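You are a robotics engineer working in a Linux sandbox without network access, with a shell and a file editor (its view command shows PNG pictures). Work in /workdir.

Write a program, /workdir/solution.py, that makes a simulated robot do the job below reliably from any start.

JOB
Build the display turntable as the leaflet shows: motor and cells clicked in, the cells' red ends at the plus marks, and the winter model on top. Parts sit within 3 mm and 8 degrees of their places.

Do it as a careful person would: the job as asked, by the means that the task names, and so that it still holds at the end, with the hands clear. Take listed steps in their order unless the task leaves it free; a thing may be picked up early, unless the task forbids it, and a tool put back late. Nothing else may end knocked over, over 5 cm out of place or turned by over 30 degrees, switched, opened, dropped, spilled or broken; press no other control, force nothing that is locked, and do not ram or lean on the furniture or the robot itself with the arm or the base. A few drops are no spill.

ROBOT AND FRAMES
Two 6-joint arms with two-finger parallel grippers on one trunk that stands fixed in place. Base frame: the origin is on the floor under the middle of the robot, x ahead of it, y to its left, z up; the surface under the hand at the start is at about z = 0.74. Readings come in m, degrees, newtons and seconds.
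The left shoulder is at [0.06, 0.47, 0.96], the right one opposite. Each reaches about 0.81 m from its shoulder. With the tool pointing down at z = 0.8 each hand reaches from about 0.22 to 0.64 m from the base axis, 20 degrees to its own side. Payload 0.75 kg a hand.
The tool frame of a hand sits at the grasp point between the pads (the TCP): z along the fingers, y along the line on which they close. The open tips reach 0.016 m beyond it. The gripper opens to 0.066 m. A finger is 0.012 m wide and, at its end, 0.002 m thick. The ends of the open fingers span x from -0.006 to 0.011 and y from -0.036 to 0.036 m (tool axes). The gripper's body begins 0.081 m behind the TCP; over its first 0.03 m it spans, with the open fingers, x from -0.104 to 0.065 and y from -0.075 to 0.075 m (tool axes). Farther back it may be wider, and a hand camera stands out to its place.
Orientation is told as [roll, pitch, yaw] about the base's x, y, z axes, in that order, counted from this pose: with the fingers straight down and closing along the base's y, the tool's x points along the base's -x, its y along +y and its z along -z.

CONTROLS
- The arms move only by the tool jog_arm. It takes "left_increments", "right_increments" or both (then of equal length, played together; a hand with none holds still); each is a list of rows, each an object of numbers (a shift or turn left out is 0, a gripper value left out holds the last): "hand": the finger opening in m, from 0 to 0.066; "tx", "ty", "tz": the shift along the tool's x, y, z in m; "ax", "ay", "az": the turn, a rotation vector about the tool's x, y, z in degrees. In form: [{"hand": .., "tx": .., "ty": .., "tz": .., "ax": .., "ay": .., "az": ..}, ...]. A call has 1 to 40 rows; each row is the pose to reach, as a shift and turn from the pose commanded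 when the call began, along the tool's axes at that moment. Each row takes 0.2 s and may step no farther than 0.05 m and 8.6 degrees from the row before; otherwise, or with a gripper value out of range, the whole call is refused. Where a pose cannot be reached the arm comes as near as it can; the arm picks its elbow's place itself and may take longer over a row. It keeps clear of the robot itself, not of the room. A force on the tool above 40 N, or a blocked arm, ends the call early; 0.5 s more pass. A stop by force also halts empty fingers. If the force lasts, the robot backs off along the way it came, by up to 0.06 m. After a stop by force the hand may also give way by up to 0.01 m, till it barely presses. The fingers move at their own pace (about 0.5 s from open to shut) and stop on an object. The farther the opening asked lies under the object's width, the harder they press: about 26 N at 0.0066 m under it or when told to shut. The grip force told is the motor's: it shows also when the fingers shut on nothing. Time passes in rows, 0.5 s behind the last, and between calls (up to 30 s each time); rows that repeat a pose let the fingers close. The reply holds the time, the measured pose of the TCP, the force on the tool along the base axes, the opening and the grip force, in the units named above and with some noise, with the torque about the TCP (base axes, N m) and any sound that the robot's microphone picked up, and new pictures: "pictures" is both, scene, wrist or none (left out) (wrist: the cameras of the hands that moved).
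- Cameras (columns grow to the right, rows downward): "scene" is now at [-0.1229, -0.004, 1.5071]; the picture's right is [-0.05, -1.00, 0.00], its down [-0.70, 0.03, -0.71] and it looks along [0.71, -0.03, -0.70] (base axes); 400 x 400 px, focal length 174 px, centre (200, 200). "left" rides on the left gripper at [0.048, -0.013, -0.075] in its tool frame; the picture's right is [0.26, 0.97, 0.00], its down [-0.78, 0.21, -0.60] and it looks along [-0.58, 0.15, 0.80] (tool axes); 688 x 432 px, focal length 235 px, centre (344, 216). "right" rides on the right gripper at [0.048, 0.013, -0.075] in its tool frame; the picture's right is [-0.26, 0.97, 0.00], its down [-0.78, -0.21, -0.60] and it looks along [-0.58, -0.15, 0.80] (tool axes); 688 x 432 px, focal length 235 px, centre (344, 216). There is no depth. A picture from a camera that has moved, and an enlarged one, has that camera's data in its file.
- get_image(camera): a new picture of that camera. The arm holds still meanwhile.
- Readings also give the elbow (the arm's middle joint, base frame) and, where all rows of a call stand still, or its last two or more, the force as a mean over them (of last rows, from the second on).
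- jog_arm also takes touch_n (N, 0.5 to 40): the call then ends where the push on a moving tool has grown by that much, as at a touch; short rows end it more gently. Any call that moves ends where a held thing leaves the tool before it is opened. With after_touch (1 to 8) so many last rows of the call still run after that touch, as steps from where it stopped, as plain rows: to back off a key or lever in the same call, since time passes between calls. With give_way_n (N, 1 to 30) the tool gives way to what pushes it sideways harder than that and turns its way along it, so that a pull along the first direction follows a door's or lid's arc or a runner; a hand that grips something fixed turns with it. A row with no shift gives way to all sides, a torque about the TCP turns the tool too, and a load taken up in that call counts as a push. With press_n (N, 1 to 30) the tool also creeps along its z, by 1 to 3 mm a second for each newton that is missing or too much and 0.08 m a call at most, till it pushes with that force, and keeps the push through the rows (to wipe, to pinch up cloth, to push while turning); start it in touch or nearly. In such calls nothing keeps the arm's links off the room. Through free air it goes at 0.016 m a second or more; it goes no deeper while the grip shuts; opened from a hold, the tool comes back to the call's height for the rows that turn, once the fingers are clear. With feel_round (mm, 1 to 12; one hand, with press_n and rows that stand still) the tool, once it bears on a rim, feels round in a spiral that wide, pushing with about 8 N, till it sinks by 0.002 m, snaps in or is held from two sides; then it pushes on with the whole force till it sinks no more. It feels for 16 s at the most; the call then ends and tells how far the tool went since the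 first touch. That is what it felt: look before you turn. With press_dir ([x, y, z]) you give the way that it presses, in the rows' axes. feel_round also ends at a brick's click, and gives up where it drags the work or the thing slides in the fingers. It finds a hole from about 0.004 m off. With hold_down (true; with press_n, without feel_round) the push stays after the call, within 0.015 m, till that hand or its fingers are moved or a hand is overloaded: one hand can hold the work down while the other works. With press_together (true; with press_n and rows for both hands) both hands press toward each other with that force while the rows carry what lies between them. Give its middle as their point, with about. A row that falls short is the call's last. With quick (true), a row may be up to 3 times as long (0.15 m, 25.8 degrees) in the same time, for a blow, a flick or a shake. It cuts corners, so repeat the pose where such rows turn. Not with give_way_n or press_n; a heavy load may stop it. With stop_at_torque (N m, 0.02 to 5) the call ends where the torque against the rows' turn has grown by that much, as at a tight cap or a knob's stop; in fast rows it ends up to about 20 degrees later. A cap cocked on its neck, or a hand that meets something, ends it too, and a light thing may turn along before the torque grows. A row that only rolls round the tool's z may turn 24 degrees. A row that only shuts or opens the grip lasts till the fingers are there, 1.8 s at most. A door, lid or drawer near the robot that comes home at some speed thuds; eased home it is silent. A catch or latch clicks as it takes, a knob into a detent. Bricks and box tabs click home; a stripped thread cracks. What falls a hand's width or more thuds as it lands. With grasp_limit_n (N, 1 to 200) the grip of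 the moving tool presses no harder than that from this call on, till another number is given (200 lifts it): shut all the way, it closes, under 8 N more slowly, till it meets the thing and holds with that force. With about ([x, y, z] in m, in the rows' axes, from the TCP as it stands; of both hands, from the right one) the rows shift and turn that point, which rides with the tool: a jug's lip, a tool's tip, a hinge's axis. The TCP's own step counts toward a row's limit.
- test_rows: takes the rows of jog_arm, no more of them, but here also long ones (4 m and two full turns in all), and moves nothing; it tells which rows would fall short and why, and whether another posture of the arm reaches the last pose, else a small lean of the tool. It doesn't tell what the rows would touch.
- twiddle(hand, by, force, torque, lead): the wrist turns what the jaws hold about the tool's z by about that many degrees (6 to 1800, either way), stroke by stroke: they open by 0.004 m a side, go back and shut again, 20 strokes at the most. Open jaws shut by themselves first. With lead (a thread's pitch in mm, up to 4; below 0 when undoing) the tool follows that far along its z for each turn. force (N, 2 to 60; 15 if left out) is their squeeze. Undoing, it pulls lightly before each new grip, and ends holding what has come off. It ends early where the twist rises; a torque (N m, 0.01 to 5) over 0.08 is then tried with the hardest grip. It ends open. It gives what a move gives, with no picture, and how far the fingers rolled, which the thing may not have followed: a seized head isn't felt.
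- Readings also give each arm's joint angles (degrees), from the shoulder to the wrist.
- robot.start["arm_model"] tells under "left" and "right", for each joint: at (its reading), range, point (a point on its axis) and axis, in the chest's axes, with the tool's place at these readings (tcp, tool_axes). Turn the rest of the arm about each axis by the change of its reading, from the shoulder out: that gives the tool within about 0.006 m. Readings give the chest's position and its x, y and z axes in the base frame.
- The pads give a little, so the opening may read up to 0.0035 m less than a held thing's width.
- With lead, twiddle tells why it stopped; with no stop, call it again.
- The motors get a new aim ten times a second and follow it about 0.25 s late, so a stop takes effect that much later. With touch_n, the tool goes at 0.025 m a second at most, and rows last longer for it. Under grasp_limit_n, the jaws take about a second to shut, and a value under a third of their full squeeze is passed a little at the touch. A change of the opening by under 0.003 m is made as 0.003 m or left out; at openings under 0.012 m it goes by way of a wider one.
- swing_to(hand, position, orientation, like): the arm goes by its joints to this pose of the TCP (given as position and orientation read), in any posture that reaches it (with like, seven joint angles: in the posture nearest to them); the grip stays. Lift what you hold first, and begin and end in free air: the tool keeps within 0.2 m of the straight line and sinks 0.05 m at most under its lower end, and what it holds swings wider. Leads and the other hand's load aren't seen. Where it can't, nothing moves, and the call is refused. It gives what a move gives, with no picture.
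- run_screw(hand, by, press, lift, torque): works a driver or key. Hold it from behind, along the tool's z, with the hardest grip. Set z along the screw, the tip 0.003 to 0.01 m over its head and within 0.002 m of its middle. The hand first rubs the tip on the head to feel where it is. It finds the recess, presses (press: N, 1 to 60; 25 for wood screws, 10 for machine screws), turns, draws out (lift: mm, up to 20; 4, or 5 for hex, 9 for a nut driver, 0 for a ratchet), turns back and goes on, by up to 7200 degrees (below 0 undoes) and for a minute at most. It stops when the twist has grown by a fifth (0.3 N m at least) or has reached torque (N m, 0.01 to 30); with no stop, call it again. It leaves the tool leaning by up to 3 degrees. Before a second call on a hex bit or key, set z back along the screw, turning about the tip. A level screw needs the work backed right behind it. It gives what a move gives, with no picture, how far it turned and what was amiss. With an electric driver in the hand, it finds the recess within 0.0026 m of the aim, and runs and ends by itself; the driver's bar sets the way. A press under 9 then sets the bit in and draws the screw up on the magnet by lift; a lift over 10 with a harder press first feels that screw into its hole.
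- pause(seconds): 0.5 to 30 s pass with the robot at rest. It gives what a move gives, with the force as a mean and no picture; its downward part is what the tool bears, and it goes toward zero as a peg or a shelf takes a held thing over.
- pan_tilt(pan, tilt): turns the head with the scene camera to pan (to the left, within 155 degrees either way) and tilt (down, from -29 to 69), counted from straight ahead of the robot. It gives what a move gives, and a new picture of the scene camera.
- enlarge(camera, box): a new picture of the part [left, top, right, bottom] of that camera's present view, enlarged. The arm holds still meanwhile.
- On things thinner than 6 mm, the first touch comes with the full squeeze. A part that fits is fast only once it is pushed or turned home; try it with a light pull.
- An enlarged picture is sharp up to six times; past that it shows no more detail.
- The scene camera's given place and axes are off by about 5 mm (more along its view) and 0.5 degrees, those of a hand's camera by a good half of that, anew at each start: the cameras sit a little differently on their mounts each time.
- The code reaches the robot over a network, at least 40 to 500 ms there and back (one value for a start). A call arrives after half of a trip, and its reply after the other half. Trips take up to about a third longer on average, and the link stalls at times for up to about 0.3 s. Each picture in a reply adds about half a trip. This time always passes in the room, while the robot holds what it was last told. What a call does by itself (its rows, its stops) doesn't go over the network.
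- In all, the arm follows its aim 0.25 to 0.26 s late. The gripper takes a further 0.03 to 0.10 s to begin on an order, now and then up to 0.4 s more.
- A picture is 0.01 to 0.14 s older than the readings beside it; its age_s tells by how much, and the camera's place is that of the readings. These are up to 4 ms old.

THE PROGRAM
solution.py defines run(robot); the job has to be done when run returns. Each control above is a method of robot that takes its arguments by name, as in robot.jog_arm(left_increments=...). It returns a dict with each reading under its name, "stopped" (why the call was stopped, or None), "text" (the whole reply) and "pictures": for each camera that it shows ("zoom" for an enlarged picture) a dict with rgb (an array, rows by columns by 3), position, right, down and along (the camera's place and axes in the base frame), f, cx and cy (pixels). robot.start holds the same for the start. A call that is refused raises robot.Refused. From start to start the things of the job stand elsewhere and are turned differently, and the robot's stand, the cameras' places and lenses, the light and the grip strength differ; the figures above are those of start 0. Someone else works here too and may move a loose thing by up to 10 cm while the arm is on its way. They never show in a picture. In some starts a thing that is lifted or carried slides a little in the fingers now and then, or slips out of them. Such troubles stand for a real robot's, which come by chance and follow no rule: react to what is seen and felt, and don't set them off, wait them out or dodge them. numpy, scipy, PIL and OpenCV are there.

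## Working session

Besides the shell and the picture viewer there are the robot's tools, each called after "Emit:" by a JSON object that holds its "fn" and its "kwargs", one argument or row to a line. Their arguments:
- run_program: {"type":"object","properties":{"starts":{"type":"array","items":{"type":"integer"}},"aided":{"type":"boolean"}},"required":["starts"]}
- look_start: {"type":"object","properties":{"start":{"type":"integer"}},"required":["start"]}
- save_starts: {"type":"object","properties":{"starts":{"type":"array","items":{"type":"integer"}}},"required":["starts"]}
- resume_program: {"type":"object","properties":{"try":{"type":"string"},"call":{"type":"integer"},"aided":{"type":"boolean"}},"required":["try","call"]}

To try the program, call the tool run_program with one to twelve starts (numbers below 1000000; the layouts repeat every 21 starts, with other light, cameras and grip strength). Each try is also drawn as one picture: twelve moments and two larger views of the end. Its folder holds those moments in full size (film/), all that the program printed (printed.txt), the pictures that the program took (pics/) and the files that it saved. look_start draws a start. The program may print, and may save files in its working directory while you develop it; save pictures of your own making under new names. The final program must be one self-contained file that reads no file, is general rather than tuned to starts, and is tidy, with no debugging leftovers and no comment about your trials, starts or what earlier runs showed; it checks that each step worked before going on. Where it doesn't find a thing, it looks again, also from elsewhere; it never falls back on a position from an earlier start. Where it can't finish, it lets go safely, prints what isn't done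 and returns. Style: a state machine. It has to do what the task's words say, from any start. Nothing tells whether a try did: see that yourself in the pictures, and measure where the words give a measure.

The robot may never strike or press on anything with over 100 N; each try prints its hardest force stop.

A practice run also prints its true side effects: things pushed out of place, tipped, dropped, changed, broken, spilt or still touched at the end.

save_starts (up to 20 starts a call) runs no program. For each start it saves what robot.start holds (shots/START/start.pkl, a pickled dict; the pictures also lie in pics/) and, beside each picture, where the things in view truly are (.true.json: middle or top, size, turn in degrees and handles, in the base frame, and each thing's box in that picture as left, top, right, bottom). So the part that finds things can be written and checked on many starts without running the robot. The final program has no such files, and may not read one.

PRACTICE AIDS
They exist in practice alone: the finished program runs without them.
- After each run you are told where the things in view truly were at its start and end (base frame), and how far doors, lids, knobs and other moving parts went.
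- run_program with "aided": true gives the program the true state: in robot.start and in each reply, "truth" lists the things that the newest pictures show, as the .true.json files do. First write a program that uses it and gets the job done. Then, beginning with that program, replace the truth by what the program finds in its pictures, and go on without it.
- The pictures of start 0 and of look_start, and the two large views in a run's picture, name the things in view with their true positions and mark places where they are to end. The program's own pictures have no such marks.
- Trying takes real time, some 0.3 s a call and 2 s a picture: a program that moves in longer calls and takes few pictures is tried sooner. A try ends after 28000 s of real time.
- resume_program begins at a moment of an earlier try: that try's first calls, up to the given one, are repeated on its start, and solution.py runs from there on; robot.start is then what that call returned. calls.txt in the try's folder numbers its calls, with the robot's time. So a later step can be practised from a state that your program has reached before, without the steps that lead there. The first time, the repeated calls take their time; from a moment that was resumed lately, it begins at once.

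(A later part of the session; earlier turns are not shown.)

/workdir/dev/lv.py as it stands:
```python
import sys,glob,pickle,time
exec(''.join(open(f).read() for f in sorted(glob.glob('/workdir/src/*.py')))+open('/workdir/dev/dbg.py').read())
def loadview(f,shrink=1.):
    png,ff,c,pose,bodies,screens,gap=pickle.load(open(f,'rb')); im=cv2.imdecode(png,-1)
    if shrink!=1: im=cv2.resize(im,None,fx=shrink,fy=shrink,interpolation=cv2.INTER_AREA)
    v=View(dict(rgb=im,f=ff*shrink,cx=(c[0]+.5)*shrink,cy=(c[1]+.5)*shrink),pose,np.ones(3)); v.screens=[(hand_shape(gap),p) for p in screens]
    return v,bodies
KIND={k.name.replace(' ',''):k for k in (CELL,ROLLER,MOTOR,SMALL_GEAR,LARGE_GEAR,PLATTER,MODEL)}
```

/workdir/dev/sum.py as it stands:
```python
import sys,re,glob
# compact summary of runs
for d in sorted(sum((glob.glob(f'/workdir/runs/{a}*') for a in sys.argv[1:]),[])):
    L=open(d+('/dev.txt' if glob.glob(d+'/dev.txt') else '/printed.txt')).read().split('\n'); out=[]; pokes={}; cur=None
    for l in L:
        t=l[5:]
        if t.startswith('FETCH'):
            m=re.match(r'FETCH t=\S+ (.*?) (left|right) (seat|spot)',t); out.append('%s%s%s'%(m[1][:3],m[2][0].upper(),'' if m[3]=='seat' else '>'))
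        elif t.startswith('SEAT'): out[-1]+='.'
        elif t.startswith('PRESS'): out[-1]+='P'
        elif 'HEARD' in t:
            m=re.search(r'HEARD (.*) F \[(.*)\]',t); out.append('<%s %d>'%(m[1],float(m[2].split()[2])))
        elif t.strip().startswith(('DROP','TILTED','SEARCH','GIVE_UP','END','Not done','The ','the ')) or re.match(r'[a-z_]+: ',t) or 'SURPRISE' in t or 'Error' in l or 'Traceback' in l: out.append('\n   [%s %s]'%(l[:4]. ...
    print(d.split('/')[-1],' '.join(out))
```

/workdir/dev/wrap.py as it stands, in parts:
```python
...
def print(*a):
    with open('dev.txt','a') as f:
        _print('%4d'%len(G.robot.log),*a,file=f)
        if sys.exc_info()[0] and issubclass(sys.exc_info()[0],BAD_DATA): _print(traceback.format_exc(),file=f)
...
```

Emit:
{"fn": "run_program", "kwargs": {
  "starts": [410,412,413,414,415,416,417,418,420,421,422,423],
  "aided": true
}}

```text
start 410: the program ran to its end; ended at 873 s after 522 calls; force stops 0; side effects: none; picture: runs/034_start410/film.png
truly, at the start (base frame, m): turntable base middle [0.388, -0.035, 0.768], turned -178.0 degrees; small gear middle [0.565, 0.391, 0.746], turned -43.0 degrees; large gear middle [0.603, 0.113, 0.746], turned -93.0 degrees; orange roller middle [0.724, 0.268, 0.749], turned -85.0 degrees; orange roller middle [0.52, 0.075, 0.749], turned -148.0 degrees; orange roller middle [0.629, 0.035, 0.749], turned 85.0 degrees; turntable platter middle [0.481, -0.272, 0.758], turned 8.0 degrees; mounted winter model middle [0.532, -0.466, 0.766], turned 38.0 degrees; small motor middle [0.493, 0.179, 0.752], turned -148.0 degrees; green cell middle [0.412, 0.345, 0.747], turned -144.0 degrees; green cell middle [0.347, 0.184, 0.747], turned -21.0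 degrees; cell rest middle [0.496, 0.285, 0.745], turned -90.0 degrees; roller rest middle [0.606, 0.285, 0.744], turned -90.0 degrees
truly, at the end (base frame, m): turntable base middle [0.337, 0.036, 0.768], turned -180.0 degrees; small gear middle [0.371, 0.001, 0.772], turned -73.0 degrees; large gear middle [0.337, 0.035, 0.772], turned -124.0 degrees; orange roller middle [0.399, 0.071, 0.775], turned 30.0 degrees; orange roller middle [0.338, -0.038, 0.775], turned 90.0 degrees; orange roller middle [0.275, 0.07, 0.775], turned 150.0 degrees; turntable platter middle [0.338, 0.035, 0.784], turned 38.0 degrees; mounted winter model middle [0.338, 0.05, 0.813], turned 180.0 degrees; small motor middle [0.395, 0.002, 0.76], turned -147.0 degrees; green cell middle [0.337, 0.094, 0.757], turned -179.0 degrees; green cell middle [0.337, 0.064, 0.757], turned -179.0 degrees; model fuel can middle [0.291, 0.62, 0.751], turned -75.0 degrees; model fuel can middle [0.221, 0.62, 0.751], turned -105.0 degrees; model tool chest middle [0.221, 0.69, 0.748], turned -80.0 degrees; turret shell middle [0.306, 0.708, 0.752], turned -84.0 degrees; model aerial middle [0.466, 0.63, 0.776], turned -90.0 degrees

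start 412: the program ran to its end; ended at 774 s after 565 calls; force stops 0; side effects: none; picture: runs/034_start412/film.png
truly, at the start (base frame, m): turntable base middle [0.518, -0.046, 0.768], turned -174.0 degrees; small gear middle [0.706, 0.359, 0.746], turned -45.0 degrees; large gear middle [0.369, 0.223, 0.746], turned -136.0 degrees; orange roller middle [0.653, -0.056, 0.749], turned 29.0 degrees; orange roller middle [0.457, 0.177, 0.749], turned 144.0 degrees; orange roller middle [0.321, 0.006, 0.749], turned 12.0 degrees; turntable platter middle [0.585, -0.264, 0.758], turned -85.0 degrees; mounted winter model middle [0.56, -0.461, 0.766], turned 179.0 degrees; small motor middle [0.451, 0.111, 0.752], turned -3.0 degrees; green cell middle [0.557, 0.231, 0.747], turned -36.0 degrees; green cell middle [0.587, 0.14, 0.747], turned 124.0 degrees; cell rest middle [0.496, 0.285, 0.745], turned -90.0 degrees; roller rest middle [0.606, 0.285, 0.744], turned -90.0 degrees
truly, at the end (base frame, m): turntable base middle [0.33, 0.032, 0.768], turned 175.0 degrees; small gear middle [0.36, -0.005, 0.772], turned 178.0 degrees; large gear middle [0.331, 0.031, 0.772], turned -155.0 degrees; orange roller middle [0.271, 0.073, 0.775], turned 145.0 degrees; orange roller middle [0.395, 0.062, 0.775], turned -155.0 degrees; turntable platter middle [0.33, 0.031, 0.784], turned -45.0 degrees; mounted winter model middle [0.332, 0.047, 0.813], turned 175.0 degrees; small motor middle [0.384, -0.007, 0.76], turned 21.0 degrees; green cell middle [0.333, 0.061, 0.757], turned 175.0 degrees; green cell middle [0.335, 0.091, 0.757], turned 175.0 degrees; model fuel can middle [0.291, 0.62, 0.751], turned -75.0 degrees; model fuel can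 middle [0.221, 0.62, 0.751], turned -105.0 degrees; model tool chest middle [0.221, 0.69, 0.748], turned -80.0 degrees; turret shell middle [0.306, 0.708, 0.752], turned -84.0 degrees; cell rest middle [0.496, 0.285, 0.745], turned -90.0 degrees; model gun middle [0.388, 0.787, 0.746], turned -87.0 degrees

start 413: the program ran to its end; ended at 803 s after 557 calls; force stops 0; side effects: none; picture: runs/034_start413/film.png
truly, at the start (base frame, m): turntable base middle [0.579, -0.025, 0.768], turned 178.0 degrees; small gear middle [0.363, 0.205, 0.746], turned -149.0 degrees; large gear middle [0.443, 0.132, 0.746], turned -148.0 degrees; orange roller middle [0.592, 0.108, 0.749], turned -19.0 degrees; orange roller middle [0.451, -0.066, 0.749], turned 131.0 degrees; orange roller middle [0.731, 0.292, 0.749], turned 130.0 degrees; turntable platter middle [0.482, -0.276, 0.758], turned -176.0 degrees; mounted winter model middle [0.706, -0.356, 0.766], turned -12.0 degrees; small motor middle [0.545, 0.171, 0.752], turned -85.0 degrees; green cell middle [0.362, 0.316, 0.747], turned 8.0 degrees; green cell middle [0.554, 0.262, 0.747], turned 86.0 degrees; cell rest middle [0.496, 0.285, 0.745], turned -90.0 degrees; roller rest middle [0.606, 0.285, 0.744], turned -90.0 degrees
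truly, at the end (base frame, m): turntable base middle [0.338, 0.041, 0.768], turned 153.0 degrees; small gear middle [0.351, -0.005, 0.772], turned -169.0 degrees; large gear middle [0.337, 0.04, 0.772], turned -163.0 degrees; orange roller middle [0.41, 0.043, 0.775], turned 3.0 degrees; orange roller middle [0.304, -0.024, 0.775], turned 63.0 degrees; orange roller middle [0.299, 0.1, 0.775], turned 123.0 degrees; turntable platter middle [0.337, 0.04, 0.784], turned 171.0 degrees; mounted winter model middle [0.345, 0.054, 0.813], turned 152.0 degrees; small motor middle [0.373, -0.016, 0.76], turned -97.0 degrees; green cell middle [0.365, 0.093, 0.757], turned 153.0 degrees; green cell middle [0.351, 0.066, 0.758], turned 153.0 degrees; model tool chest middle [0.221, 0.69, 0.748], turned -80.0 degrees; turret shell middle [0.306, 0.708, 0.752], turned -84.0 degrees; model aerial middle [0.466, 0.63, 0.776], turned -90.0 degrees; cell rest middle [0.496, 0.285, 0.745], turned -90.0 degrees; model gun middle [0.388, 0.787, 0.746], turned -87.0 degrees

start 414: the program ran to its end; ended at 819 s after 541 calls; force stops 0; side effects: none; picture: runs/034_start414/film.png
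truly, at the start (base frame, m): turntable base middle [0.569, -0.038, 0.768], turned 168.0 degrees; small gear middle [0.416, 0.152, 0.746], turned 9.0 degrees; large gear middle [0.512, 0.156, 0.746], turned 150.0 degrees; orange roller middle [0.389, 0.212, 0.749], turned -114.0 degrees; orange roller middle [0.426, -0.082, 0.749], turned 15.0 degrees; orange roller middle [0.582, 0.166, 0.749], turned 142.0 degrees; turntable platter middle [0.421, -0.261, 0.758], turned -91.0 degrees; mounted winter model middle [0.586, -0.502, 0.766], turned 179.0 degrees; small motor middle [0.394, 0.089, 0.752], turned -82.0 degrees; green cell middle [0.685, 0.288, 0.747], turned 155.0 degrees; green cell middle [0.679, 0.194, 0.747], turned -178.0 degrees; cell rest middle [0.496, 0.285, 0.745], turned -90.0 degrees
truly, at the end (base frame, m): turntable base middle [0.338, 0.04, 0.768], turned 102.0 degrees; large gear middle [0.337, 0.04, 0.772], turned 117.0 degrees; orange roller middle [0.359, 0.109, 0.775], turned -108.0 degrees; turntable platter middle [0.337, 0.04, 0.784], turned 27.0 degrees; mounted winter model middle [0.352, 0.043, 0.813], turned 101.0 degrees; green cell middle [0.366, 0.047, 0.757], turned 102.0 degrees; green cell middle [0.396, 0.053, 0.757], turned 103.0 degrees; model fuel can middle [0.291, 0.62, 0.751], turned -75.0 degrees; model fuel can middle [0.221, 0.62, 0.751], turned -105.0 degrees; model tool chest middle [0.221, 0.69, 0.748], turned -80.0 degrees; turret shell middle [0.306, 0.708, 0.752], turned -84.0 degrees; model aerial middle [0.466, 0.63, 0.776], turned -90.0 degrees; cell rest middle [0.496, 0.285, 0.745], turned -90.0 degrees; model gun middle [0.388, 0.787, 0.746], turned -87.0 degrees

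start 415: the program ran to its end; ended at 753 s after 536 calls; force stops 0; side effects: none; picture: runs/034_start415/film.png
truly, at the start (base frame, m): turntable base middle [0.576, -0.02, 0.768], turned 94.0 degrees; small gear middle [0.438, 0.123, 0.746], turned 70.0 degrees; large gear middle [0.568, 0.171, 0.746], turned 8.0 degrees; orange roller middle [0.452, 0.4, 0.749], turned -88.0 degrees; orange roller middle [0.724, 0.353, 0.749], turned -90.0 degrees; turntable platter middle [0.48, -0.295, 0.758], turned -140.0 degrees; mounted winter model middle [0.436, -0.512, 0.766], turned -144.0 degrees; small motor middle [0.38, 0.063, 0.752], turned -4.0 degrees; green cell middle [0.556, 0.329, 0.747], turned 43.0 degrees; green cell middle [0.387, 0.219, 0.747], turned -36.0 degrees; cell rest middle [0.496, 0.285, 0.745], turned -90.0 degrees; roller rest middle [0.606, 0.285, 0.744], turned -90.0 degrees; model aerial middle [0.466, 0.63, 0.776], turned -90.0 degrees
truly, at the end (base frame, m): turntable base middle [0.336, 0.041, 0.768], turned 79.0 degrees; small gear middle [0.295, 0.015, 0.772], turned 42.0 degrees; large gear middle [0.335, 0.041, 0.772], turned -16.0 degrees; orange roller middle [0.358, -0.027, 0.775], turned 109.0 degrees; orange roller middle [0.264, 0.055, 0.775], turned -11.0 degrees; orange roller middle [0.382, 0.095, 0.775], turned -131.0 degrees; turntable platter middle [0.335, 0.042, 0.784], turned -105.0 degrees; mounted winter model middle [0.35, 0.039, 0.813], turned 79.0 degrees; small motor middle [0.291, -0.009, 0.76], turned -74.0 degrees; green cell middle [0.364, 0.036, 0.757], turned 79.0 degrees; green cell middle [0.393, 0.03, 0.757], turned 79.0 degrees; model tool chest middle [0.221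, 0.69, 0.748], turned -80.0 degrees; turret shell middle [0.306, 0.708, 0.752], turned -84.0 degrees; cell rest middle [0.496, 0.285, 0.745], turned -90.0 degrees

start 416: the program ran to its end; ended at 824 s after 462 calls; force stops 0; side effects: none; picture: runs/034_start416/film.png
truly, at the start (base frame, m): turntable base middle [0.543, -0.027, 0.768], turned -90.0 degrees; small gear middle [0.384, 0.367, 0.746], turned 32.0 degrees; large gear middle [0.639, 0.417, 0.746], turned -23.0 degrees; orange roller middle [0.581, 0.122, 0.749], turned -175.0 degrees; orange roller middle [0.46, 0.117, 0.749], turned 102.0 degrees; turntable platter middle [0.365, -0.271, 0.758], turned -63.0 degrees; mounted winter model middle [0.576, -0.24, 0.766], turned -174.0 degrees; small motor middle [0.499, 0.165, 0.752], turned -170.0 degrees; green cell middle [0.551, 0.373, 0.747], turned 95.0 degrees; green cell middle [0.408, 0.181, 0.747], turned 111.0 degrees; cell rest middle [0.496, 0.285, 0.745], turned -90.0 degrees; roller rest middle [0.606, 0.285, 0.744], turned -90.0 degrees
truly, at the end (base frame, m): turntable base middle [0.339, 0.024, 0.768], turned -124.0 degrees; large gear middle [0.34, 0.024, 0.772], turned -71.0 degrees; orange roller middle [0.275, -0.007, 0.775], turned 26.0 degrees; turntable platter middle [0.34, 0.024, 0.784], turned -37.0 degrees; mounted winter model middle [0.327, 0.033, 0.813], turned -125.0 degrees; green cell middle [0.315, 0.041, 0.757], turned -124.0 degrees; green cell middle [0.29, 0.058, 0.757], turned -125.0 degrees; model tool chest middle [0.221, 0.69, 0.748], turned -80.0 degrees; turret shell middle [0.306, 0.708, 0.752], turned -84.0 degrees; cell rest middle [0.496, 0.285, 0.745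], turned -90.0 degrees; model gun middle [0.388, 0.787, 0.746], turned -87.0 degrees

start 417: the program ran to its end; ended at 754 s after 506 calls; force stops 0; side effects: none; picture: runs/034_start417/film.png
truly, at the start (base frame, m): turntable base middle [0.556, 0.003, 0.768], turned -83.0 degrees; small gear middle [0.423, 0.355, 0.746], turned 169.0 degrees; large gear middle [0.298, 0.002, 0.746], turned 151.0 degrees; orange roller middle [0.563, 0.219, 0.749], turned 35.0 degrees; orange roller middle [0.698, 0.324, 0.749], turned -171.0 degrees; orange roller middle [0.562, 0.131, 0.749], turned 10.0 degrees; turntable platter middle [0.522, -0.225, 0.758], turned 6.0 degrees; mounted winter model middle [0.543, -0.466, 0.766], turned -148.0 degrees; small motor middle [0.332, 0.143, 0.752], turned 134.0 degrees; green cell middle [0.412, 0.287, 0.747], turned 64.0 degrees; green cell middle [0.587, 0.296, 0.751], turned 0.0 degrees; cell rest middle [0.496, 0.285, 0.745], turned -90.0 degrees
truly, at the end (base frame, m): turntable base middle [0.338, 0.04, 0.768], turned -111.0 degrees; small gear middle [0.382, 0.058, 0.772], turned 118.0 degrees; large gear middle [0.338, 0.04, 0.772], turned 163.0 degrees; orange roller middle [0.407, 0.014, 0.775], turned -21.0 degrees; orange roller middle [0.283, -0.007, 0.775], turned -140.0 degrees; orange roller middle [0.327, 0.11, 0.775], turned 100.0 degrees; turntable platter middle [0.339, 0.04, 0.784], turned 31.0 degrees; mounted winter model middle [0.325, 0.046, 0.813], turned -111.0 degrees; small motor middle [0.39, 0.081, 0.76], turned 85.0 degrees; green cell middle [0.311, 0.05, 0.757], turned -111.0 degrees; green cell middle [0.283, 0.06, 0.757], turned -111.0 degrees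; model fuel can middle [0.291, 0.62, 0.751], turned -75.0 degrees; model tool chest middle [0.221, 0.69, 0.748], turned -80.0 degrees; turret shell middle [0.306, 0.708, 0.752], turned -84.0 degrees; model aerial middle [0.466, 0.63, 0.776], turned -90.0 degrees; cell rest middle [0.496, 0.285, 0.745], turned -90.0 degrees

start 418: the program ran to its end; ended at 988 s after 673 calls; force stops 0; side effects: none; picture: runs/034_start418/film.png
truly, at the start (base frame, m): turntable base middle [0.449, 0.013, 0.768], turned 156.0 degrees; small gear middle [0.699, 0.379, 0.746], turned 84.0 degrees; large gear middle [0.638, 0.149, 0.746], turned 126.0 degrees; orange roller middle [0.417, 0.343, 0.749], turned 25.0 degrees; orange roller middle [0.678, 0.279, 0.749], turned -95.0 degrees; orange roller middle [0.623, 0.437, 0.749], turned 13.0 degrees; turntable platter middle [0.442, -0.271, 0.758], turned -122.0 degrees; mounted winter model middle [0.532, -0.515, 0.766], turned -179.0 degrees; green cell middle [0.38, 0.262, 0.747], turned -49.0 degrees; green cell middle [0.498, 0.184, 0.747], turned -56.0 degrees; cell rest middle [0.496, 0.285, 0.745], turned -90.0 degrees; roller rest middle [0.606, 0.285, 0.744], turned -90.0 degrees; model aerial middle [0.466, 0.63, 0.776], turned -90.0 degrees; model fuel can middle [0.291, 0.62, 0.751], turned -75.0 degrees
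truly, at the end (base frame, m): turntable base middle [0.336, 0.041, 0.768], turned 165.0 degrees; small gear middle [0.359, -0.001, 0.772], turned -76.0 degrees; large gear middle [0.336, 0.04, 0.772], turned 9.0 degrees; orange roller middle [0.406, 0.059, 0.775], turned 15.0 degrees; orange roller middle [0.285, 0.091, 0.775], turned 135.0 degrees; orange roller middle [0.317, -0.03, 0.775], turned -105.0 degrees; turntable platter middle [0.336, 0.041, 0.784], turned -150.0 degrees; mounted winter model middle [0.34, 0.055, 0.813], turned 163.0 degrees; small motor middle [0.382, -0.007, 0.76], turned 28.0 degrees; green cell middle [0.352, 0.098, 0.757], turned 165.0 degrees; green cell middle [0.344, 0.069, 0.757], turned 164.0 degrees; model fuel can middle [0.291, 0.62, 0.751], turned -75.0 degrees; model tool chest middle [0.221, 0.69, 0.748], turned -80.0 degrees; turret shell middle [0.306, 0.708, 0.752], turned -84.0 degrees; model aerial middle [0.466, 0.63, 0.776], turned -90.0 degrees; cell rest middle [0.496, 0.285, 0.745], turned -90.0 degrees

start 420: the program ran to its end; ended at 875 s after 519 calls; force stops 0; side effects: none; picture: runs/034_start420/film.png
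truly, at the start (base frame, m): turntable base middle [0.557, 0.032, 0.768], turned -91.0 degrees; small gear middle [0.569, 0.177, 0.746], turned 102.0 degrees; large gear middle [0.676, 0.297, 0.746], turned -86.0 degrees; orange roller middle [0.42, 0.108, 0.749], turned 151.0 degrees; turntable platter middle [0.447, -0.248, 0.758], turned 16.0 degrees; mounted winter model middle [0.46, -0.432, 0.766], turned -118.0 degrees; small motor middle [0.377, 0.027, 0.752], turned -135.0 degrees; green cell middle [0.459, 0.186, 0.747], turned -166.0 degrees; green cell middle [0.36, 0.119, 0.747], turned 4.0 degrees; cell rest middle [0.496, 0.285, 0.745], turned -90.0 degrees; roller rest middle [0.606, 0.285, 0.744], turned -90.0 degrees
truly, at the end (base frame, m): turntable base middle [0.328, 0.042, 0.768], turned -42.0 degrees; large gear middle [0.329, 0.044, 0.772], turned -129.0 degrees; orange roller middle [0.352, -0.025, 0.775], turned 108.0 degrees; turntable platter middle [0.329, 0.044, 0.784], turned 124.0 degrees; mounted winter model middle [0.319, 0.033, 0.813], turned -43.0 degrees; green cell middle [0.289, -0.001, 0.757], turned -42.0 degrees; green cell middle [0.309, 0.021, 0.757], turned -42.0 degrees; model tool chest middle [0.221, 0.69, 0.748], turned -80.0 degrees; turret shell middle [0.306, 0.708, 0.752], turned -84.0 degrees; cell rest middle [0.496, 0.285, 0.745], turned -90.0 degrees

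start 421: the program ran to its end; ended at 1055 s after 596 calls; force stops 0; side effects: none; picture: runs/034_start421/film.png
truly, at the start (base frame, m): turntable base middle [0.551, -0.082, 0.768], turned -16.0 degrees; small gear middle [0.374, 0.084, 0.746], turned 125.0 degrees; large gear middle [0.64, 0.153, 0.746], turned -20.0 degrees; orange roller middle [0.345, 0.253, 0.749], turned 35.0 degrees; orange roller middle [0.699, 0.432, 0.749], turned 78.0 degrees; orange roller middle [0.489, 0.16, 0.749], turned 101.0 degrees; turntable platter middle [0.581, -0.308, 0.758], turned 179.0 degrees; mounted winter model middle [0.582, -0.489, 0.766], turned 11.0 degrees; small motor middle [0.46, 0.066, 0.752], turned -93.0 degrees; green cell middle [0.463, 0.222, 0.751], turned 18.0 degrees; green cell middle [0.354, 0.159, 0.747], turned -46.0 degrees; cell rest middle [0.507, 0.255, 0.745], turned -81.0 degrees
truly, at the end (base frame, m): turntable base middle [0.329, 0.021, 0.768], turned -38.0 degrees; large gear middle [0.33, 0.022, 0.772], turned -177.0 degrees; orange roller middle [0.358, -0.045, 0.775], turned 112.0 degrees; turntable platter middle [0.33, 0.023, 0.784], turned -127.0 degrees; mounted winter model middle [0.321, 0.011, 0.813], turned -38.0 degrees; green cell middle [0.294, -0.026, 0.757], turned -37.0 degrees; green cell middle [0.312, -0.002, 0.757], turned -37.0 degrees; model tool chest middle [0.221, 0.69, 0.748], turned -80.0 degrees; turret shell middle [0.306, 0.708, 0.752], turned -84.0 degrees; model gun middle [0.388, 0.787, 0.746], turned -87.0 degrees

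start 422: the program ran to its end; ended at 922 s after 554 calls; force stops 0; side effects: none; picture: runs/034_start422/film.png
truly, at the start (base frame, m): turntable base middle [0.481, -0.016, 0.768], turned -87.0 degrees; small gear middle [0.633, -0.052, 0.746], turned -156.0 degrees; large gear middle [0.642, 0.138, 0.746], turned -73.0 degrees; orange roller middle [0.647, 0.404, 0.749], turned -66.0 degrees; orange roller middle [0.544, 0.141, 0.749], turned -58.0 degrees; orange roller middle [0.679, 0.301, 0.749], turned -7.0 degrees; turntable platter middle [0.581, -0.259, 0.758], turned -69.0 degrees; mounted winter model middle [0.377, -0.504, 0.766], turned -89.0 degrees; small motor middle [0.499, 0.133, 0.752], turned 76.0 degrees; green cell middle [0.558, 0.306, 0.747], turned -134.0 degrees; green cell middle [0.401, 0.139, 0.747], turned -31.0 degrees; cell rest middle [0.497, 0.318, 0.745], turned -105.0 degrees; roller rest middle [0.606, 0.285, 0.744], turned -90.0 degrees
truly, at the end (base frame, m): turntable base middle [0.339, 0.033, 0.768], turned -103.0 degrees; large gear middle [0.34, 0.032, 0.772], turned 1.0 degrees; orange roller middle [0.29, -0.021, 0.775], turned -134.0 degrees; turntable platter middle [0.34, 0.033, 0.784], turned -21.0 degrees; mounted winter model middle [0.326, 0.037, 0.813], turned -104.0 degrees; green cell middle [0.282, 0.046, 0.757], turned -103.0 degrees; green cell middle [0.311, 0.039, 0.757], turned -103.0 degrees; model tool chest middle [0.221, 0.69, 0.748], turned -80.0 degrees; turret shell middle [0.306, 0.708, 0.752], turned -84.0 degrees; cell rest middle [0.497, 0.318, 0.745], turned -105.0 degrees; model gun middle [0.388, 0.787, 0.746], turned -87.0 degrees

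start 423: the program ran to its end; ended at 816 s after 550 calls; force stops 0; side effects: none; picture: runs/034_start423/film.png
truly, at the start (base frame, m): turntable base middle [0.591, -0.004, 0.768], turned -4.0 degrees; small gear middle [0.467, -0.143, 0.746], turned -119.0 degrees; large gear middle [0.42, 0.001, 0.746], turned -15.0 degrees; orange roller middle [0.584, 0.149, 0.749], turned 45.0 degrees; orange roller middle [0.671, 0.18, 0.749], turned 179.0 degrees; orange roller middle [0.736, 0.324, 0.749], turned 124.0 degrees; turntable platter middle [0.418, -0.292, 0.758], turned 174.0 degrees; mounted winter model middle [0.606, -0.353, 0.766], turned 9.0 degrees; small motor middle [0.379, 0.131, 0.752], turned 122.0 degrees; green cell middle [0.386, 0.385, 0.747], turned 8.0 degrees; green cell middle [0.334, 0.261, 0.747], turned -84.0 degrees; cell rest middle [0.496, 0.285, 0.745], turned -90.0 degrees; roller rest middle [0.606, 0.285, 0.744], turned -90.0 degrees; turntable leaflet middle [0.818, -0.13, 0.873], turned -89.0 degrees
truly, at the end (base frame, m): turntable base middle [0.334, 0.043, 0.768], turned -74.0 degrees; large gear middle [0.336, 0.043, 0.772], turned -14.0 degrees; orange roller middle [0.318, -0.027, 0.775], turned -104.0 degrees; turntable platter middle [0.336, 0.044, 0.784], turned -65.0 degrees; mounted winter model middle [0.321, 0.04, 0.813], turned -75.0 degrees; green cell middle [0.278, 0.027, 0.757], turned -74.0 degrees; green cell middle [0.306, 0.035, 0.757], turned -74.0 degrees; model tool chest middle [0.221, 0.69, 0.748], turned -80.0 degrees; turret shell middle [0.306, 0.708, 0.752], turned -84.0 degrees; cell rest middle [0.496, 0.285, 0.745], turned -90.0 degrees
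```

```bash
cd /workdir; sh dev/s.sh 034 2>&1 | head -80; cat dev/s.sh; cat dev/wrap.py | head -120
```

```text
034_start410 basR> celL. <snap 4> celL. <snap 6> motL. <snap 18> larL 
   [192 grasp: the large gear is not where it was seen] larL. smaL. rolL. rolL> rolL. rolL> rolL. plaR. modR. 
   [522 END done 10 real 725]
034_start412 rolR> basR> celL. <snap 6> celL. <snap 8> motL.P <snap 20> larL. smaL> smaL. rolR. rolL. rolR> rolR..... plaR. modR. 
   [565 END done 10 real 716]
034_start413 larL> rolR> basR> celL. <snap 6> celL. <snap 16> motL. <snap 22> larL. smaL 
   [258 fetch: the small gear is not where it was seen] smaL. rolR. rolL. rolL> rolL. plaR. modR> modR. 
   [557 END done 10 real 720]
034_start414 rolR> motL> basR> celL. <snap 12> celL> celL. <snap 7> motL. <snap 19> larL. smaL. rolR. rolL. rolL. plaR. modR. 
   [541 END done 10 real 715]
034_start415 smaL> motL> basR> celL. <snap 8> celL. <snap 5> motL. <snap 20> larL. smaL. rolL. rolL. rolL> rolL. plaR. modR. 
   [536 END done 10 real 688]
034_start416 basR> celL. <snap 7> celL. <snap 5> motL. <snap 20> larL. smaL. rolL. rolL. rolL. plaR. modR 
   [407 grasp: the model is not where it was seen] modR. 
   [462 END done 10 real 700]
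034_start417 larL> motL> basR> celL. <snap 10> celL> celL. <snap 8> motL. <snap 22> larL. smaL. rolL. rolL. rolL. plaR. modR. 
   [506 END done 10 real 681]
034_start418 basL> celL. <snap 16> celL. <snap 9> motL.P <snap 21> larL> larL.. smaL........... 
   [386 seat: the small gear does not go into its seat] smaL. rolL. rolL. rolL> rolL... plaR. modR. 
   [673 END done 10 real 914]
034_start420 celL> rolL> motL> basL> celL. <snap 7> celL. <snap 7> motL. <snap 20> larL. smaL. rolL. rolL. rolL. plaR. modR. 
   [519 END done 10 real 735]
034_start421 smaL> motL> 
   [66 fetch: the motor is not where it was seen] motL> basR> celL. <snap 16> celL. <snap 5> motL.P <snap 25> larL> larL. 
   [321 choose: the small gear cannot be taken where it lies] smaL... rolL. rolL. rolL> rolL.. plaR. modR. 
   [596 END done 10 real 911]
034_start422 celL> basR> celL. <snap 6> celL. <snap 13> motL.P <snap 25> larL> larL.. smaR> smaR.. rolL. rolL. rolL. plaR. modR. 
   [554 END done 10 real 814]
034_start423 larL> motL> basR> celL. <snap 11> celL. <snap 19> motL. <snap 19> larL. smaR. rolL. rolL> rolL. rolL> rolL. plaR. modR. 
   [550 END done 10 real 711]
python3 dev/sum.py "$@" | grep -v '^ *\[[0-9]* [a-z_]*: test drop\] *$' | cut -c1-170 | awk '{k=$0; sub(/^ *\[[0-9]+ /,"",k); sub(/ t=.*/,"",k); c[k]++; if($0 ~ /^0/){delete c}; if(c[k]<=2)print}'
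import time,os,sys,traceback
NAMES={'green cell':CELL,'orange roller':ROLLER,'small motor':MOTOR,'small gear':SMALL_GEAR,'large gear':LARGE_GEAR,'turntable platter':PLATTER,'turntable base':BASE,'mounted winter model':MODEL}
class G: cap=2700; stop=99; n=0; robot=None; b=None; verbose=False; last=None; state=None
_print=print
def print(*a):
    with open('dev.txt','a') as f:
        _print('%4d'%len(G.robot.log),*a,file=f)
        if sys.exc_info()[0] and issubclass(sys.exc_info()[0],BAD_DATA): _print(traceback.format_exc(),file=f)
def saveview(view,bodies,tag):
    G.n+=1; n='%03d_%d_%s'%(G.n,len(G.robot.log),tag.replace(' ',''))
    cv2.imwrite('o%s.jpg'%n,overlay(view,bodies)[...,::-1],[cv2.IMWRITE_JPEG_QUALITY,85])
    pickle.dump((cv2.imencode('.png',view.image.clip(0,255).astype(np.uint8))[1],view.f,view.centre,view.pose,[p for _,p in bodies],[p for _,p in view.screens],G.gap),open('v%s.pkl'%n,'wb'))
def wrap(cls,name):
    def deco(f):
        orig=getattr(cls,name); setattr(cls,name,lambda *a,**k:f(orig,*a,**k))
    return deco
@wrap(Arm,'look')
def _(o,s,*a,**k):
    G.last=o(s,*a,**k); G.gap=s.gap; return G.last
@wrap(Arm,'listen')
def _(o,s,r):
    o(s,r)
    if r.get('heard') and G.robot: print('      HEARD',r['heard'],'F',s.force)
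@wrap(Kind,'fit')
def _(o,s,*a,**k):
    r=o(s,*a,**k); G.fits.append(r); return r
@wrap(Model,'fit')
def _(o,s,*a,**k):
    r=o(s,*a,**k); G.fits.append(r); return r
G.fits=[]
def scores(): return ' '.join('%.2f'%f.score for f in G.fits[:12])
@wrap(Calibration,'update')
def _(o,s,arm,view,sg):
    d=difference(sg.pose,s.base); r=o(s,arm,view,sg); print('    base',arm.side,'%.2f'%sg.score,sg.count,d6(d),'' if r else 'SURPRISE')
    if sg.score<.8 or not r: saveview(view,[(PLATTER.shape,sg.pose@COVER.seat) if COVER in G.b.done else (BASE.shape,sg.pose)],'base')
    return r
@wrap(Builder,'sight_base')
def _(o,s,arm,*a):
    try: return o(s,arm,*a)
    except Trouble: saveview(G.last,[(BASE.shape,s.calibration.base)],'nobase'); raise
@wrap(Builder,'sight_loose')
def _(o,s,arm,thing,radius):
    G.fits=[]; p=thing.pose
    try: p=o(s,arm,thing,radius); return p
    finally:
        if thing.kind is not BASE: print('    loose',thing.kind.name,scores(),d6(difference(p,thing.pose)),'z %.1f tilt %.0f'%((p[2,3]-s.table)*1e3,np.degrees(np.arccos(min(1,p[2,2]))))); saveview(G.last,[(thing.kind.shape,p)],'loose'+thing.kind.name)
@wrap(Builder,'sight_held')
def _(o,s,arm):
    G.fits=[]; h=arm.held; k=s.job.thing.kind
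    try: o(s,arm)
    finally: print('    held',k.name,scores(),d6(difference(arm.held,h)),'gap %.1f'%(arm.gap*1e3)); saveview(G.last,[(k.shape,arm.held)],'held'+k.name)
@wrap(Builder,'sits')
def _(o,s,arm,step,base):
    G.fits=[]; r=o(s,arm,step,base); f=max(G.fits,key=lambda f:f.score); print('    sits',step.kind.name,r,scores(),d6(difference(inverse(base)@f.pose,step.seat))); saveview(G.last,[(step.kind.shape,f.pose)],'sits'+step.kind.name); return r
@wrap(Arm,'sink')
def _(o,s,goal,*a,**k):
    tr=[]; nd=s.nudge
    def nudge(*x,**y): nd(*x,**y); tr.append('%.1f,%.1f,%.1f/%d'%(*s.miss(goal)[3:]*1e3,s.force[2]))
    s.nudge=nudge
    try: return o(s,goal,*a,**k)
    finally: del s.nudge; print('    sink',d6(s.miss(goal)),'F',s.force,'|',' '.join(tr) if G.state in('seat','press') else len(tr))
@wrap(Arm,'press')
def _(o,s,f):
    z=s.pose[2,3]; n=len(G.robot.log)
    try: o(s,f)
    finally: print('    press',f,'dz %.1f'%((s.pose[2,3]-z)*1e3),'F',s.force,[int(r[s.side+'_contact_force'][2]) for _,_,r in G.robot.log[n:]],s.reply['stopped'] or '')
def state(name):
    @wrap(Builder,name)
    def _(o,s):
        G.b=s; j=s.job; G.state=name
        if time.time()-G.t0>G.cap or len(s.done)>=G.stop and name=='choose': print('END by cap'); return State.DONE
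        if name=='choose': dump(s)
        if name not in ('choose','grasp','line_up') and not (name=='press' and (j.arm.clicked or not j.step.clicks)):
            print(name.upper(),'t=%d/%d'%(max(a.reply['time_s'] for a in s.arms),time.time()-G.t0),*((j.kind.name,j.arm.side,'seat' if j.step else 'spot %s'%j.spot,'cost %.1f pitch %d'%(j.plan.cost,j.plan.grip.pitch),show(j.thing.pose)) if name=='fetch' else (j.kind.name,len(j.misses),j.aside*1e3,np.degrees(j.arm.joints).round()) if name=='seat' else ()))
        r=o(s)
        if name=='survey': print('   ',' '.join('%s %.2f'%(t.kind.name,t.score) for t in s.loose))
        if name=='calibrate': print('   ',s.calibration.state[[0,1,2,3,4,5,12,13,14,15,16,17]]/DEG,'table %.1f'%(s.table*1e3),s.correction*1e3)
        return r
for _n in State:
    if _n is not State.DONE: state(_n.name.lower())
@wrap(Survey,'clutter')
def _(o,s):
    c=o(s); G.n+=1; im=overlay(s.view,s.known,g=1)
    for lo,col in ((.005,(0,0,255)),(.02,(255,0,255))):
        m=(c>lo).astype(np.uint8); im[(cv2.dilate(m,np.ones((2,2)))-m)>0]=col
    n='%03d_%d_survey'%(G.n,len(G.robot.log)); cv2.imwrite('o%s.jpg'%n,np.rot90(im)[...,::-1]); v=s.view
    pickle.dump((cv2.imencode('.png',v.image.clip(0,255).astype(np.uint8))[1],v.f,v.centre,v.pose,[],[],0),open('v%s.pkl'%n,'wb')); return c
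KINDS=list(NAMES.values())
def dump(s):
    arm=lambda a:{k:getattr(a,k) for k in ('mount','nominal_mount','offsets','grip_in_camera','gains','slack','aim','adrift','zero','points','axes','tool','limits','shoulder','joints','gap','force')}
    c=s.calibration
    pickle.dump(dict(arms=[arm(a) for a in s.arms],cal=(c.state,c.covariance,c.mounts),correction=s.correction,loose=[(KINDS.index(t.kind),t.pose) for t in s.loose],clutter=cv2.imencode('.png',(s.clutter*1e4).astype(np.uint16))[1],done=[STEPS.index(x) for x in s.done],clicked=[STEPS.index(x) for x in s.clicked],inspected=s.inspected),open('state%d.pkl'%len(G.robot.log),'wb'))
def restore(s,d):
    for a,x in zip(s.arms,d['arms']): a.__dict__.update(x)
    c=s.calibration; c.state,c.covariance,c.mounts=d['cal']; s.correction=d['correction']; s.calibrated=True
    s.loose=[Thing(KINDS[k],p) for k,p in d['loose']]; s.clutter=cv2.imdecode(d['clutter'],-1).astype(np.float32)/1e4; s.done=[STEPS[i] for i in d['done']]; s.clicked=[STEPS[i] for i in d['clicked']]; s.inspected=d['inspected']
_run=run
def run(robot):
    G.robot=robot=Logged(robot); G.t0=time.time()
    if 'left' not in robot.start['pictures']:
        robot.start=dict(robot.start,pictures={c:robot.get_image(camera=c)['pictures'][c] for c in ('left','right','scene')})
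    try: _run(robot)
    except Exception: _print(traceback.format_exc())
    finally: robot.save(); print('END done',len(G.b.done),'real %d'%(time.time()-G.t0))
```

```bash
cd /workdir; cat dev/dbg.py; ls runs/034_start418 | head -20; ls runs/034_start418 | wc -l; grep -n "small gear" runs/034_start418/dev.txt | head -70 | cut -c1-200
```

```text
# ---- development only
import pickle
np.set_printoptions(suppress=True, linewidth=200, precision=2)
def show(p): return '[%s | %s]' % (' '.join('%.1f' % v for v in p[:3,3]*1e3), ' '.join('%.1f' % v for v in np.degrees(turn_vector(p[:3,:3]))))
def d6(d): return 'mm[%s] deg[%s]' % (' '.join('%.2f' % v for v in d[3:]*1e3), ' '.join('%.1f' % v for v in np.degrees(d[:3])))
def overlay(view, bodies, sc=1., g=.7, screens=False):
    im = np.clip(255*(np.clip(view.image,0,255)/255.)**g,0,255).astype(np.uint8); im = cv2.resize(im, None, fx=sc, fy=sc, interpolation=cv2.INTER_CUBIC)
    for b,(shape,pose) in enumerate(bodies):
        o = Outline(Drawing(view, [x for i,x in enumerate(bodies) if i!=b]), shape, pose, True, 4.)
        for u,s in zip(o.pixels,o.signed): cv2.circle(im, tuple(np.round(((u+.5)*sc-.5)*8).astype(int)), 6, ((0,255,0) if b%2==0 else (255,255,0)) if s else (0,200,255), -1, cv2.LINE_AA, 3)
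    if screens:
        m = cv2.resize((Drawing(view, []).paint==PAINT['hidden']).astype(np.uint8), im.shape[1::-1], interpolation=cv2.INTER_NEAREST)
        im[(cv2.dilate(m,np.ones((2,2)))-m)>0]=(255,0,255)
    return im
def tile(name, ims, cols=3):
    h=max(i.shape[0] for i in ims); w=max(i.shape[1] for i in ims); rows=-(-len(ims)//cols)
    A=np.zeros((h*rows,w*cols,3),np.uint8)
    for k,i in enumerate(ims): A[k//cols*h:k//cols*h+i.shape[0],k%cols*w:k%cols*w+i.shape[1]]=i
    cv2.imwrite(name,A[...,::-1])
class Logged:
    def __init__(s,robot): s.robot=robot; s.start=robot.start; s.Refused=robot.Refused; s.log=[]
    def __getattr__(s,name):
        def call(**k):
            r=getattr(s.robot,name)(**k); s.log.append((name,k,{a:b for a,b in r.items() if a!='pictures'})); return r
        return call
    def save(s): pickle.dump(s.log,open('log.pkl','wb'))
STD=None
def news(a):
    return [l for l in a.reply['text'].split('\n') if l.strip() and not l.startswith(('left','right','chest','head','time_s')) or 'sound' in l or 'click' in l]
calls.txt
dev.txt
film
film.png
log.pkl
o001_12_survey.jpg
o002_78_loosecell.jpg
o003_80_loosecell.jpg
o004_91_heldcell.jpg
o005_110_loosecell.jpg
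o006_112_loosecell.jpg
o007_124_heldcell.jpg
o008_146_loosemotor.jpg
o009_150_loosemotor.jpg
o010_162_heldmotor.jpg
o011_189_looselargegear.jpg
o012_191_looselargegear.jpg
o013_217_looselargegear.jpg
o014_219_looselargegear.jpg
o015_229_heldlargegear.jpg
158
2:  12     platter 1.00 model 0.90 large gear 1.00 cell 0.93 cell 0.89 roller 0.95 roller 0.90 roller 0.79 small gear 0.90 motor 0.98
98: 259 FETCH t=440/414 small gear left seat cost 6.9 pitch -16 [700.1 383.7 739.8 | -0.0 0.0 -0.0]
99: 262     loose small gear 0.87 0.86 0.91 mm[-3.24 0.22 -0.91] deg[0.0 0.0 -0.0] z -0.3 tilt 0
100: 269     loose small gear 0.84 0.85 0.89 mm[-1.25 -0.29 1.27] deg[0.0 0.0 -0.0] z 0.9 tilt 0
104: 284     held small gear 0.82 0.85 mm[1.45 -0.00 -0.97] deg[0.0 0.6 -0.0] gap 12.5
106: 286 SEAT t=480/442 small gear 0 [0. 0. 0.] [58. 41. 79.  1. 44. -1.]
108: 293     held small gear 0.81 0.82 mm[0.12 -0.02 -0.16] deg[-0.0 0.7 -0.0] gap 12.5
110: 294 SEAT t=487/452 small gear 1 [-0.61  0.66  1.21] [57. 40. 79.  2. 44. -3.]
112: 302     held small gear 0.81 0.82 mm[0.04 -0.03 -0.15] deg[0.0 0.5 -0.0] gap 12.5
114: 304 SEAT t=499/464 small gear 2 [-0.62  0.65  1.25] [58. 40. 81.  2. 42. -2.]
116: 312     held small gear 0.83 0.82 mm[0.10 -0.06 -0.28] deg[-0.0 0.4 0.0] gap 12.5
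118: 314 SEAT t=509/478 small gear 3 [-0.17  1.36  1.26] [57. 39. 82.  2. 40. -2.]
120: 322     held small gear 0.84 0.84 mm[0.08 -0.05 -0.16] deg[-0.0 0.4 0.0] gap 12.5
122: 324 SEAT t=520/492 small gear 4 [-1.75  0.48  1.21] [58. 40. 81.  1. 41. -2.]
124: 330     held small gear 0.83 0.84 mm[0.20 -0.01 0.01] deg[0.0 0.8 -0.0] gap 12.8
126: 333     held small gear 0.80 0.80 mm[0.08 -0.03 -0.30] deg[0.0 0.6 -0.0] gap 12.8
128: 334 SEAT t=528/505 small gear 5 [ 0.71 -0.23  0.85] [57. 40. 81.  2. 40. -3.]
130: 340     held small gear 0.83 0.81 mm[0.18 -0.04 -0.20] deg[0.0 0.5 -0.0] gap 12.8
132: 342 SEAT t=538/516 small gear 6 [-0.86  2.04  0.81] [57. 39. 84.  3. 37. -3.]
134: 349     held small gear 0.87 0.84 mm[0.09 -0.04 -0.20] deg[0.0 0.5 -0.0] gap 12.8
136: 351 SEAT t=547/527 small gear 7 [-1.28 -1.07  0.78] [57. 39. 84.  4. 35. -4.]
138: 358     held small gear 0.79 0.79 mm[0.17 -0.06 -0.45] deg[0.1 0.4 -0.0] gap 12.8
140: 360 SEAT t=556/538 small gear 8 [1.32 1.25 0.93] [57. 39. 84.  2. 35. -3.]
142: 367     held small gear 0.77 0.78 mm[0.03 -0.07 -0.22] deg[0.0 0.3 -0.0] gap 12.8
144: 370 SEAT t=566/549 small gear 9 [-2.57  1.53  1.12] [57. 39. 84.  3. 36. -4.]
146: 377     held small gear 0.80 0.80 mm[0.11 -0.06 -0.16] deg[0.0 0.5 -0.0] gap 12.8
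148: 379 SEAT t=576/560 small gear 10 [ 0.27 -1.27  1.23] [57. 39. 84.  3. 35. -4.]
150: 386 seat: the small gear does not go into its seat
154: 397 FETCH t=604/587 small gear left seat cost 0.1 pitch 0 [560.0 410.0 739.2 | 0.0 0.0 -135.0]
155: 399     loose small gear 0.94 0.95 0.95 mm[-1.21 -0.68 -0.59] deg[0.0 -0.0 -0.0] z -0.6 tilt 0
156: 402     loose small gear 0.91 0.94 0.93 mm[0.13 -0.32 -0.03] deg[-0.0 0.0 0.0] z -0.6 tilt 0
160: 413     held small gear 0.86 0.85 mm[0.66 0.11 2.85] deg[0.0 0.1 0.0] gap 12.5
162: 416 SEAT t=634/610 small gear 0 [0. 0. 0.] [58. 52. 55. -1. 72. -0.]
166: 432     sits small gear True 0.97 mm[-0.41 0.20 0.07] deg[-0.0 -0.1 -0.9]
224: 597     sits small gear True 0.93 mm[-0.50 0.41 0.03] deg[0.1 -0.2 -0.3]
```

```bash
cd /workdir; for d in runs/0[12]* runs/03*; do [ -f $d/dev.txt ] || continue; if grep -q "test drop" $d/dev.txt; then continue; fi; n=$(grep -c "left the tool\|not in the fingers\|not seen in the hand" $d/dev.txt); if [ $n -gt 0 ]; then echo "$d $(grep 'END' $d/dev.txt | tail -1)"; grep -B14 "left the tool\|not in the fingers\|not seen in the hand" $d/dev.txt | grep "FETCH\|CARRY\|SET_DOWN\|SEAT\|left the tool\|not in the fingers\|not seen in the hand" | cut -c1-120 | tail -6; fi; done 2>/dev/null | tail -90; ls runs | sed 's/_start.*//' | uniq -c | tr '\n' ' '
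```

```text
runs/023_start13  666 END troubles 1 done 10 real 997
 132 FETCH t=251/252 cell left seat cost 3.3 pitch -16 [560.9 229.5 747.3 | -0.0 -0.0 -34.8]
 145 CARRY t=266/265
 150 line_up: the cell is not seen in the hand
runs/023_start3  580 END troubles 1 done 10 real 1068
 492 CARRY t=924/885
 498 SEAT t=939/902 platter 0 [0. 0. 0.] [60. 50. 55.  4. 70.  2.]
 513 FETCH t=959/939 model right seat cost 2.9 pitch -8 [612.7 -335.6 740.3 | 0.0 0.0 11.2]
 527 CARRY t=984/959
 531 line_up: the model is not seen in the hand
runs/024_start105 1072 END troubles 31 done 9 real 2062
  99 FETCH t=197/192 motor left spot [0.29 0.19 0.74] cost 0.5 pitch 0 [380.8 18.4 740.0 | -0.0 -0.0 -0.0]
 113 SET_DOWN t=219/208
 128 FETCH t=242/229 base left spot [0.34 0.04 0.74] cost 8.0 pitch -24 [562.1 24.1 748.0 | 0.0 0.0 -91.5]
 141 drag: the left arm did not arrive: stopped in row 17 (left hand): the held thing left the tool; the commanded pose 
runs/024_start112  904 END troubles 14 done 10 real 1803
  78 FETCH t=215/205 cell left seat cost 2.1 pitch 0 [394.6 396.7 747.2 | -0.0 -0.0 -146.4]
  93 CARRY t=244/225
  96 carry: the left arm did not arrive: stopped in row 5 (left hand): the held thing left the tool; the commanded pose 
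runs/024_start216  592 END troubles 3 done 10 real 1003
 260 SEAT t=460/472 large gear 0 [0. 0. 0.] [58. 42. 70.  1. 67.  5.]
 280 FETCH t=483/504 small gear left spot [0.58 0.41 0.74] cost 8.3 pitch -32 [715.0 283.4 741.0 | -0.0 0.0 -0.0]
 293 grasp: the small gear is not in the fingers
 480 FETCH t=778/811 platter right seat cost 1.5 pitch 0 [394.9 -271.4 741.2 | 0.2 0.3 -0.0]
 495 CARRY t=803/829
 496 carry: the right arm did not arrive: stopped in row 8 (right hand): the held thing left the tool; the commanded pos
runs/032_start305  196 END done 0 real 484
 115 FETCH t=470/306 motor left spot [0.46 0.14 0.74] cost 13.8 pitch 104 [384.9 2.5 769.0 | -80.9 110.6 36.0]
 127 FETCH t=501/344 motor left spot [0.46 0.14 0.74] cost 14.8 pitch 120 [385.0 1.9 769.0 | -79.3 111.5 35.3]
 145 grasp: the motor is not in the fingers
runs/033_start404  619 END done 10 real 1023
 487 FETCH t=830/774 platter right seat cost 1.0 pitch -8 [545.8 -257.7 740.4 | 0.2 0.3 -0.0]
 498 CARRY t=851/787
 499 carry: the right arm did not arrive: stopped in row 5 (right hand): the held thing left the tool; the commanded pos
      1 002       1 003       1 004       1 005       1 006       4 007      10 008       1 009       1 010       1 011       1 012       1 013       1 014       1 015       1 016       1 017       1 018       1 019       1 020       3 021      12 022      12 023      12 024      12 025      10 026       1 030       1 031       1 032      12 033      12 034 
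```

```bash
cd /workdir; cp -r src /tmp/src_034; cat src/*.py > /tmp/f.py; awk 'length>120' /tmp/f.py | wc -l; awk 'length>130' /tmp/f.py | wc -l; python3 -m pyflakes /tmp/f.py 2>&1 | head; python3 -m pycodestyle --version; python3 -m black --version; python3 --version
python3 - <<'E'
import ast,re,collections
s=open('/tmp/f.py').read()
t=ast.parse(s)
names=collections.Counter(re.findall(r'[A-Za-z_][A-Za-z_0-9]*',s))
for n in ast.walk(t):
    if isinstance(n,(ast.FunctionDef,ast.ClassDef)) and names[n.name]<2: print('unused',n.name)
    if isinstance(n,ast.Name) and isinstance(n.ctx,ast.Store) and names[n.id]<2: print('unused var',n.id)
    if isinstance(n,ast.Attribute) and isinstance(n.ctx,ast.Store) and names[n.attr]<2: print('unused attr',n.attr)
E
grep -n '.\{121,\}' src/*.py | cut -d: -f1,2 | tr '\n' ' '
```

```text
43
5
python3.13: No module named pyflakes
Python 3.13.15
unused calibrate
unused choose
unused fetch
unused grasp
unused drag
unused set_down
unused line_up
unused check
unused inspect
unused recover
unused give_up
src/b_shapes.py:82 src/b_shapes.py:151 src/c_vision.py:60 src/c_vision.py:65 src/c_vision.py:81 src/c_vision.py:172 src/c_vision.py:204 src/c_vision2.py:66 src/c_vision2.py:82 src/d_arm.py:137 src/d_arm.py:158 src/d_arm.py:181 src/d_arm.py:195 src/d_arm.py:219 src/e_parts.py:29 src/e_parts.py:31 src/e_parts.py:105 src/e_parts.py:118 src/e_parts.py:135 src/e_parts.py:156 src/e_parts.py:157 src/e_parts.py:199 src/f_survey.py:122 src/f_survey.py:127 src/f_survey.py:128 src/f_survey.py:152 src/f_survey.py:156 src/g_plan.py:37 src/g_plan.py:45 src/h_builder.py:169 src/h_builder.py:194 src/h_builder.py:228 src/h_builder.py:238 src/h_builder.py:254 src/h_builder.py:332 src/h_builder.py:341 src/h_builder.py:342 src/h_builder.py:344 src/h_builder.py:370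 src/h_builder.py:380 src/h_builder.py:401 src/h_builder.py:441 src/h_builder.py:476 
python3.13: No module named pycodestyle
python3.13: No module named black
```

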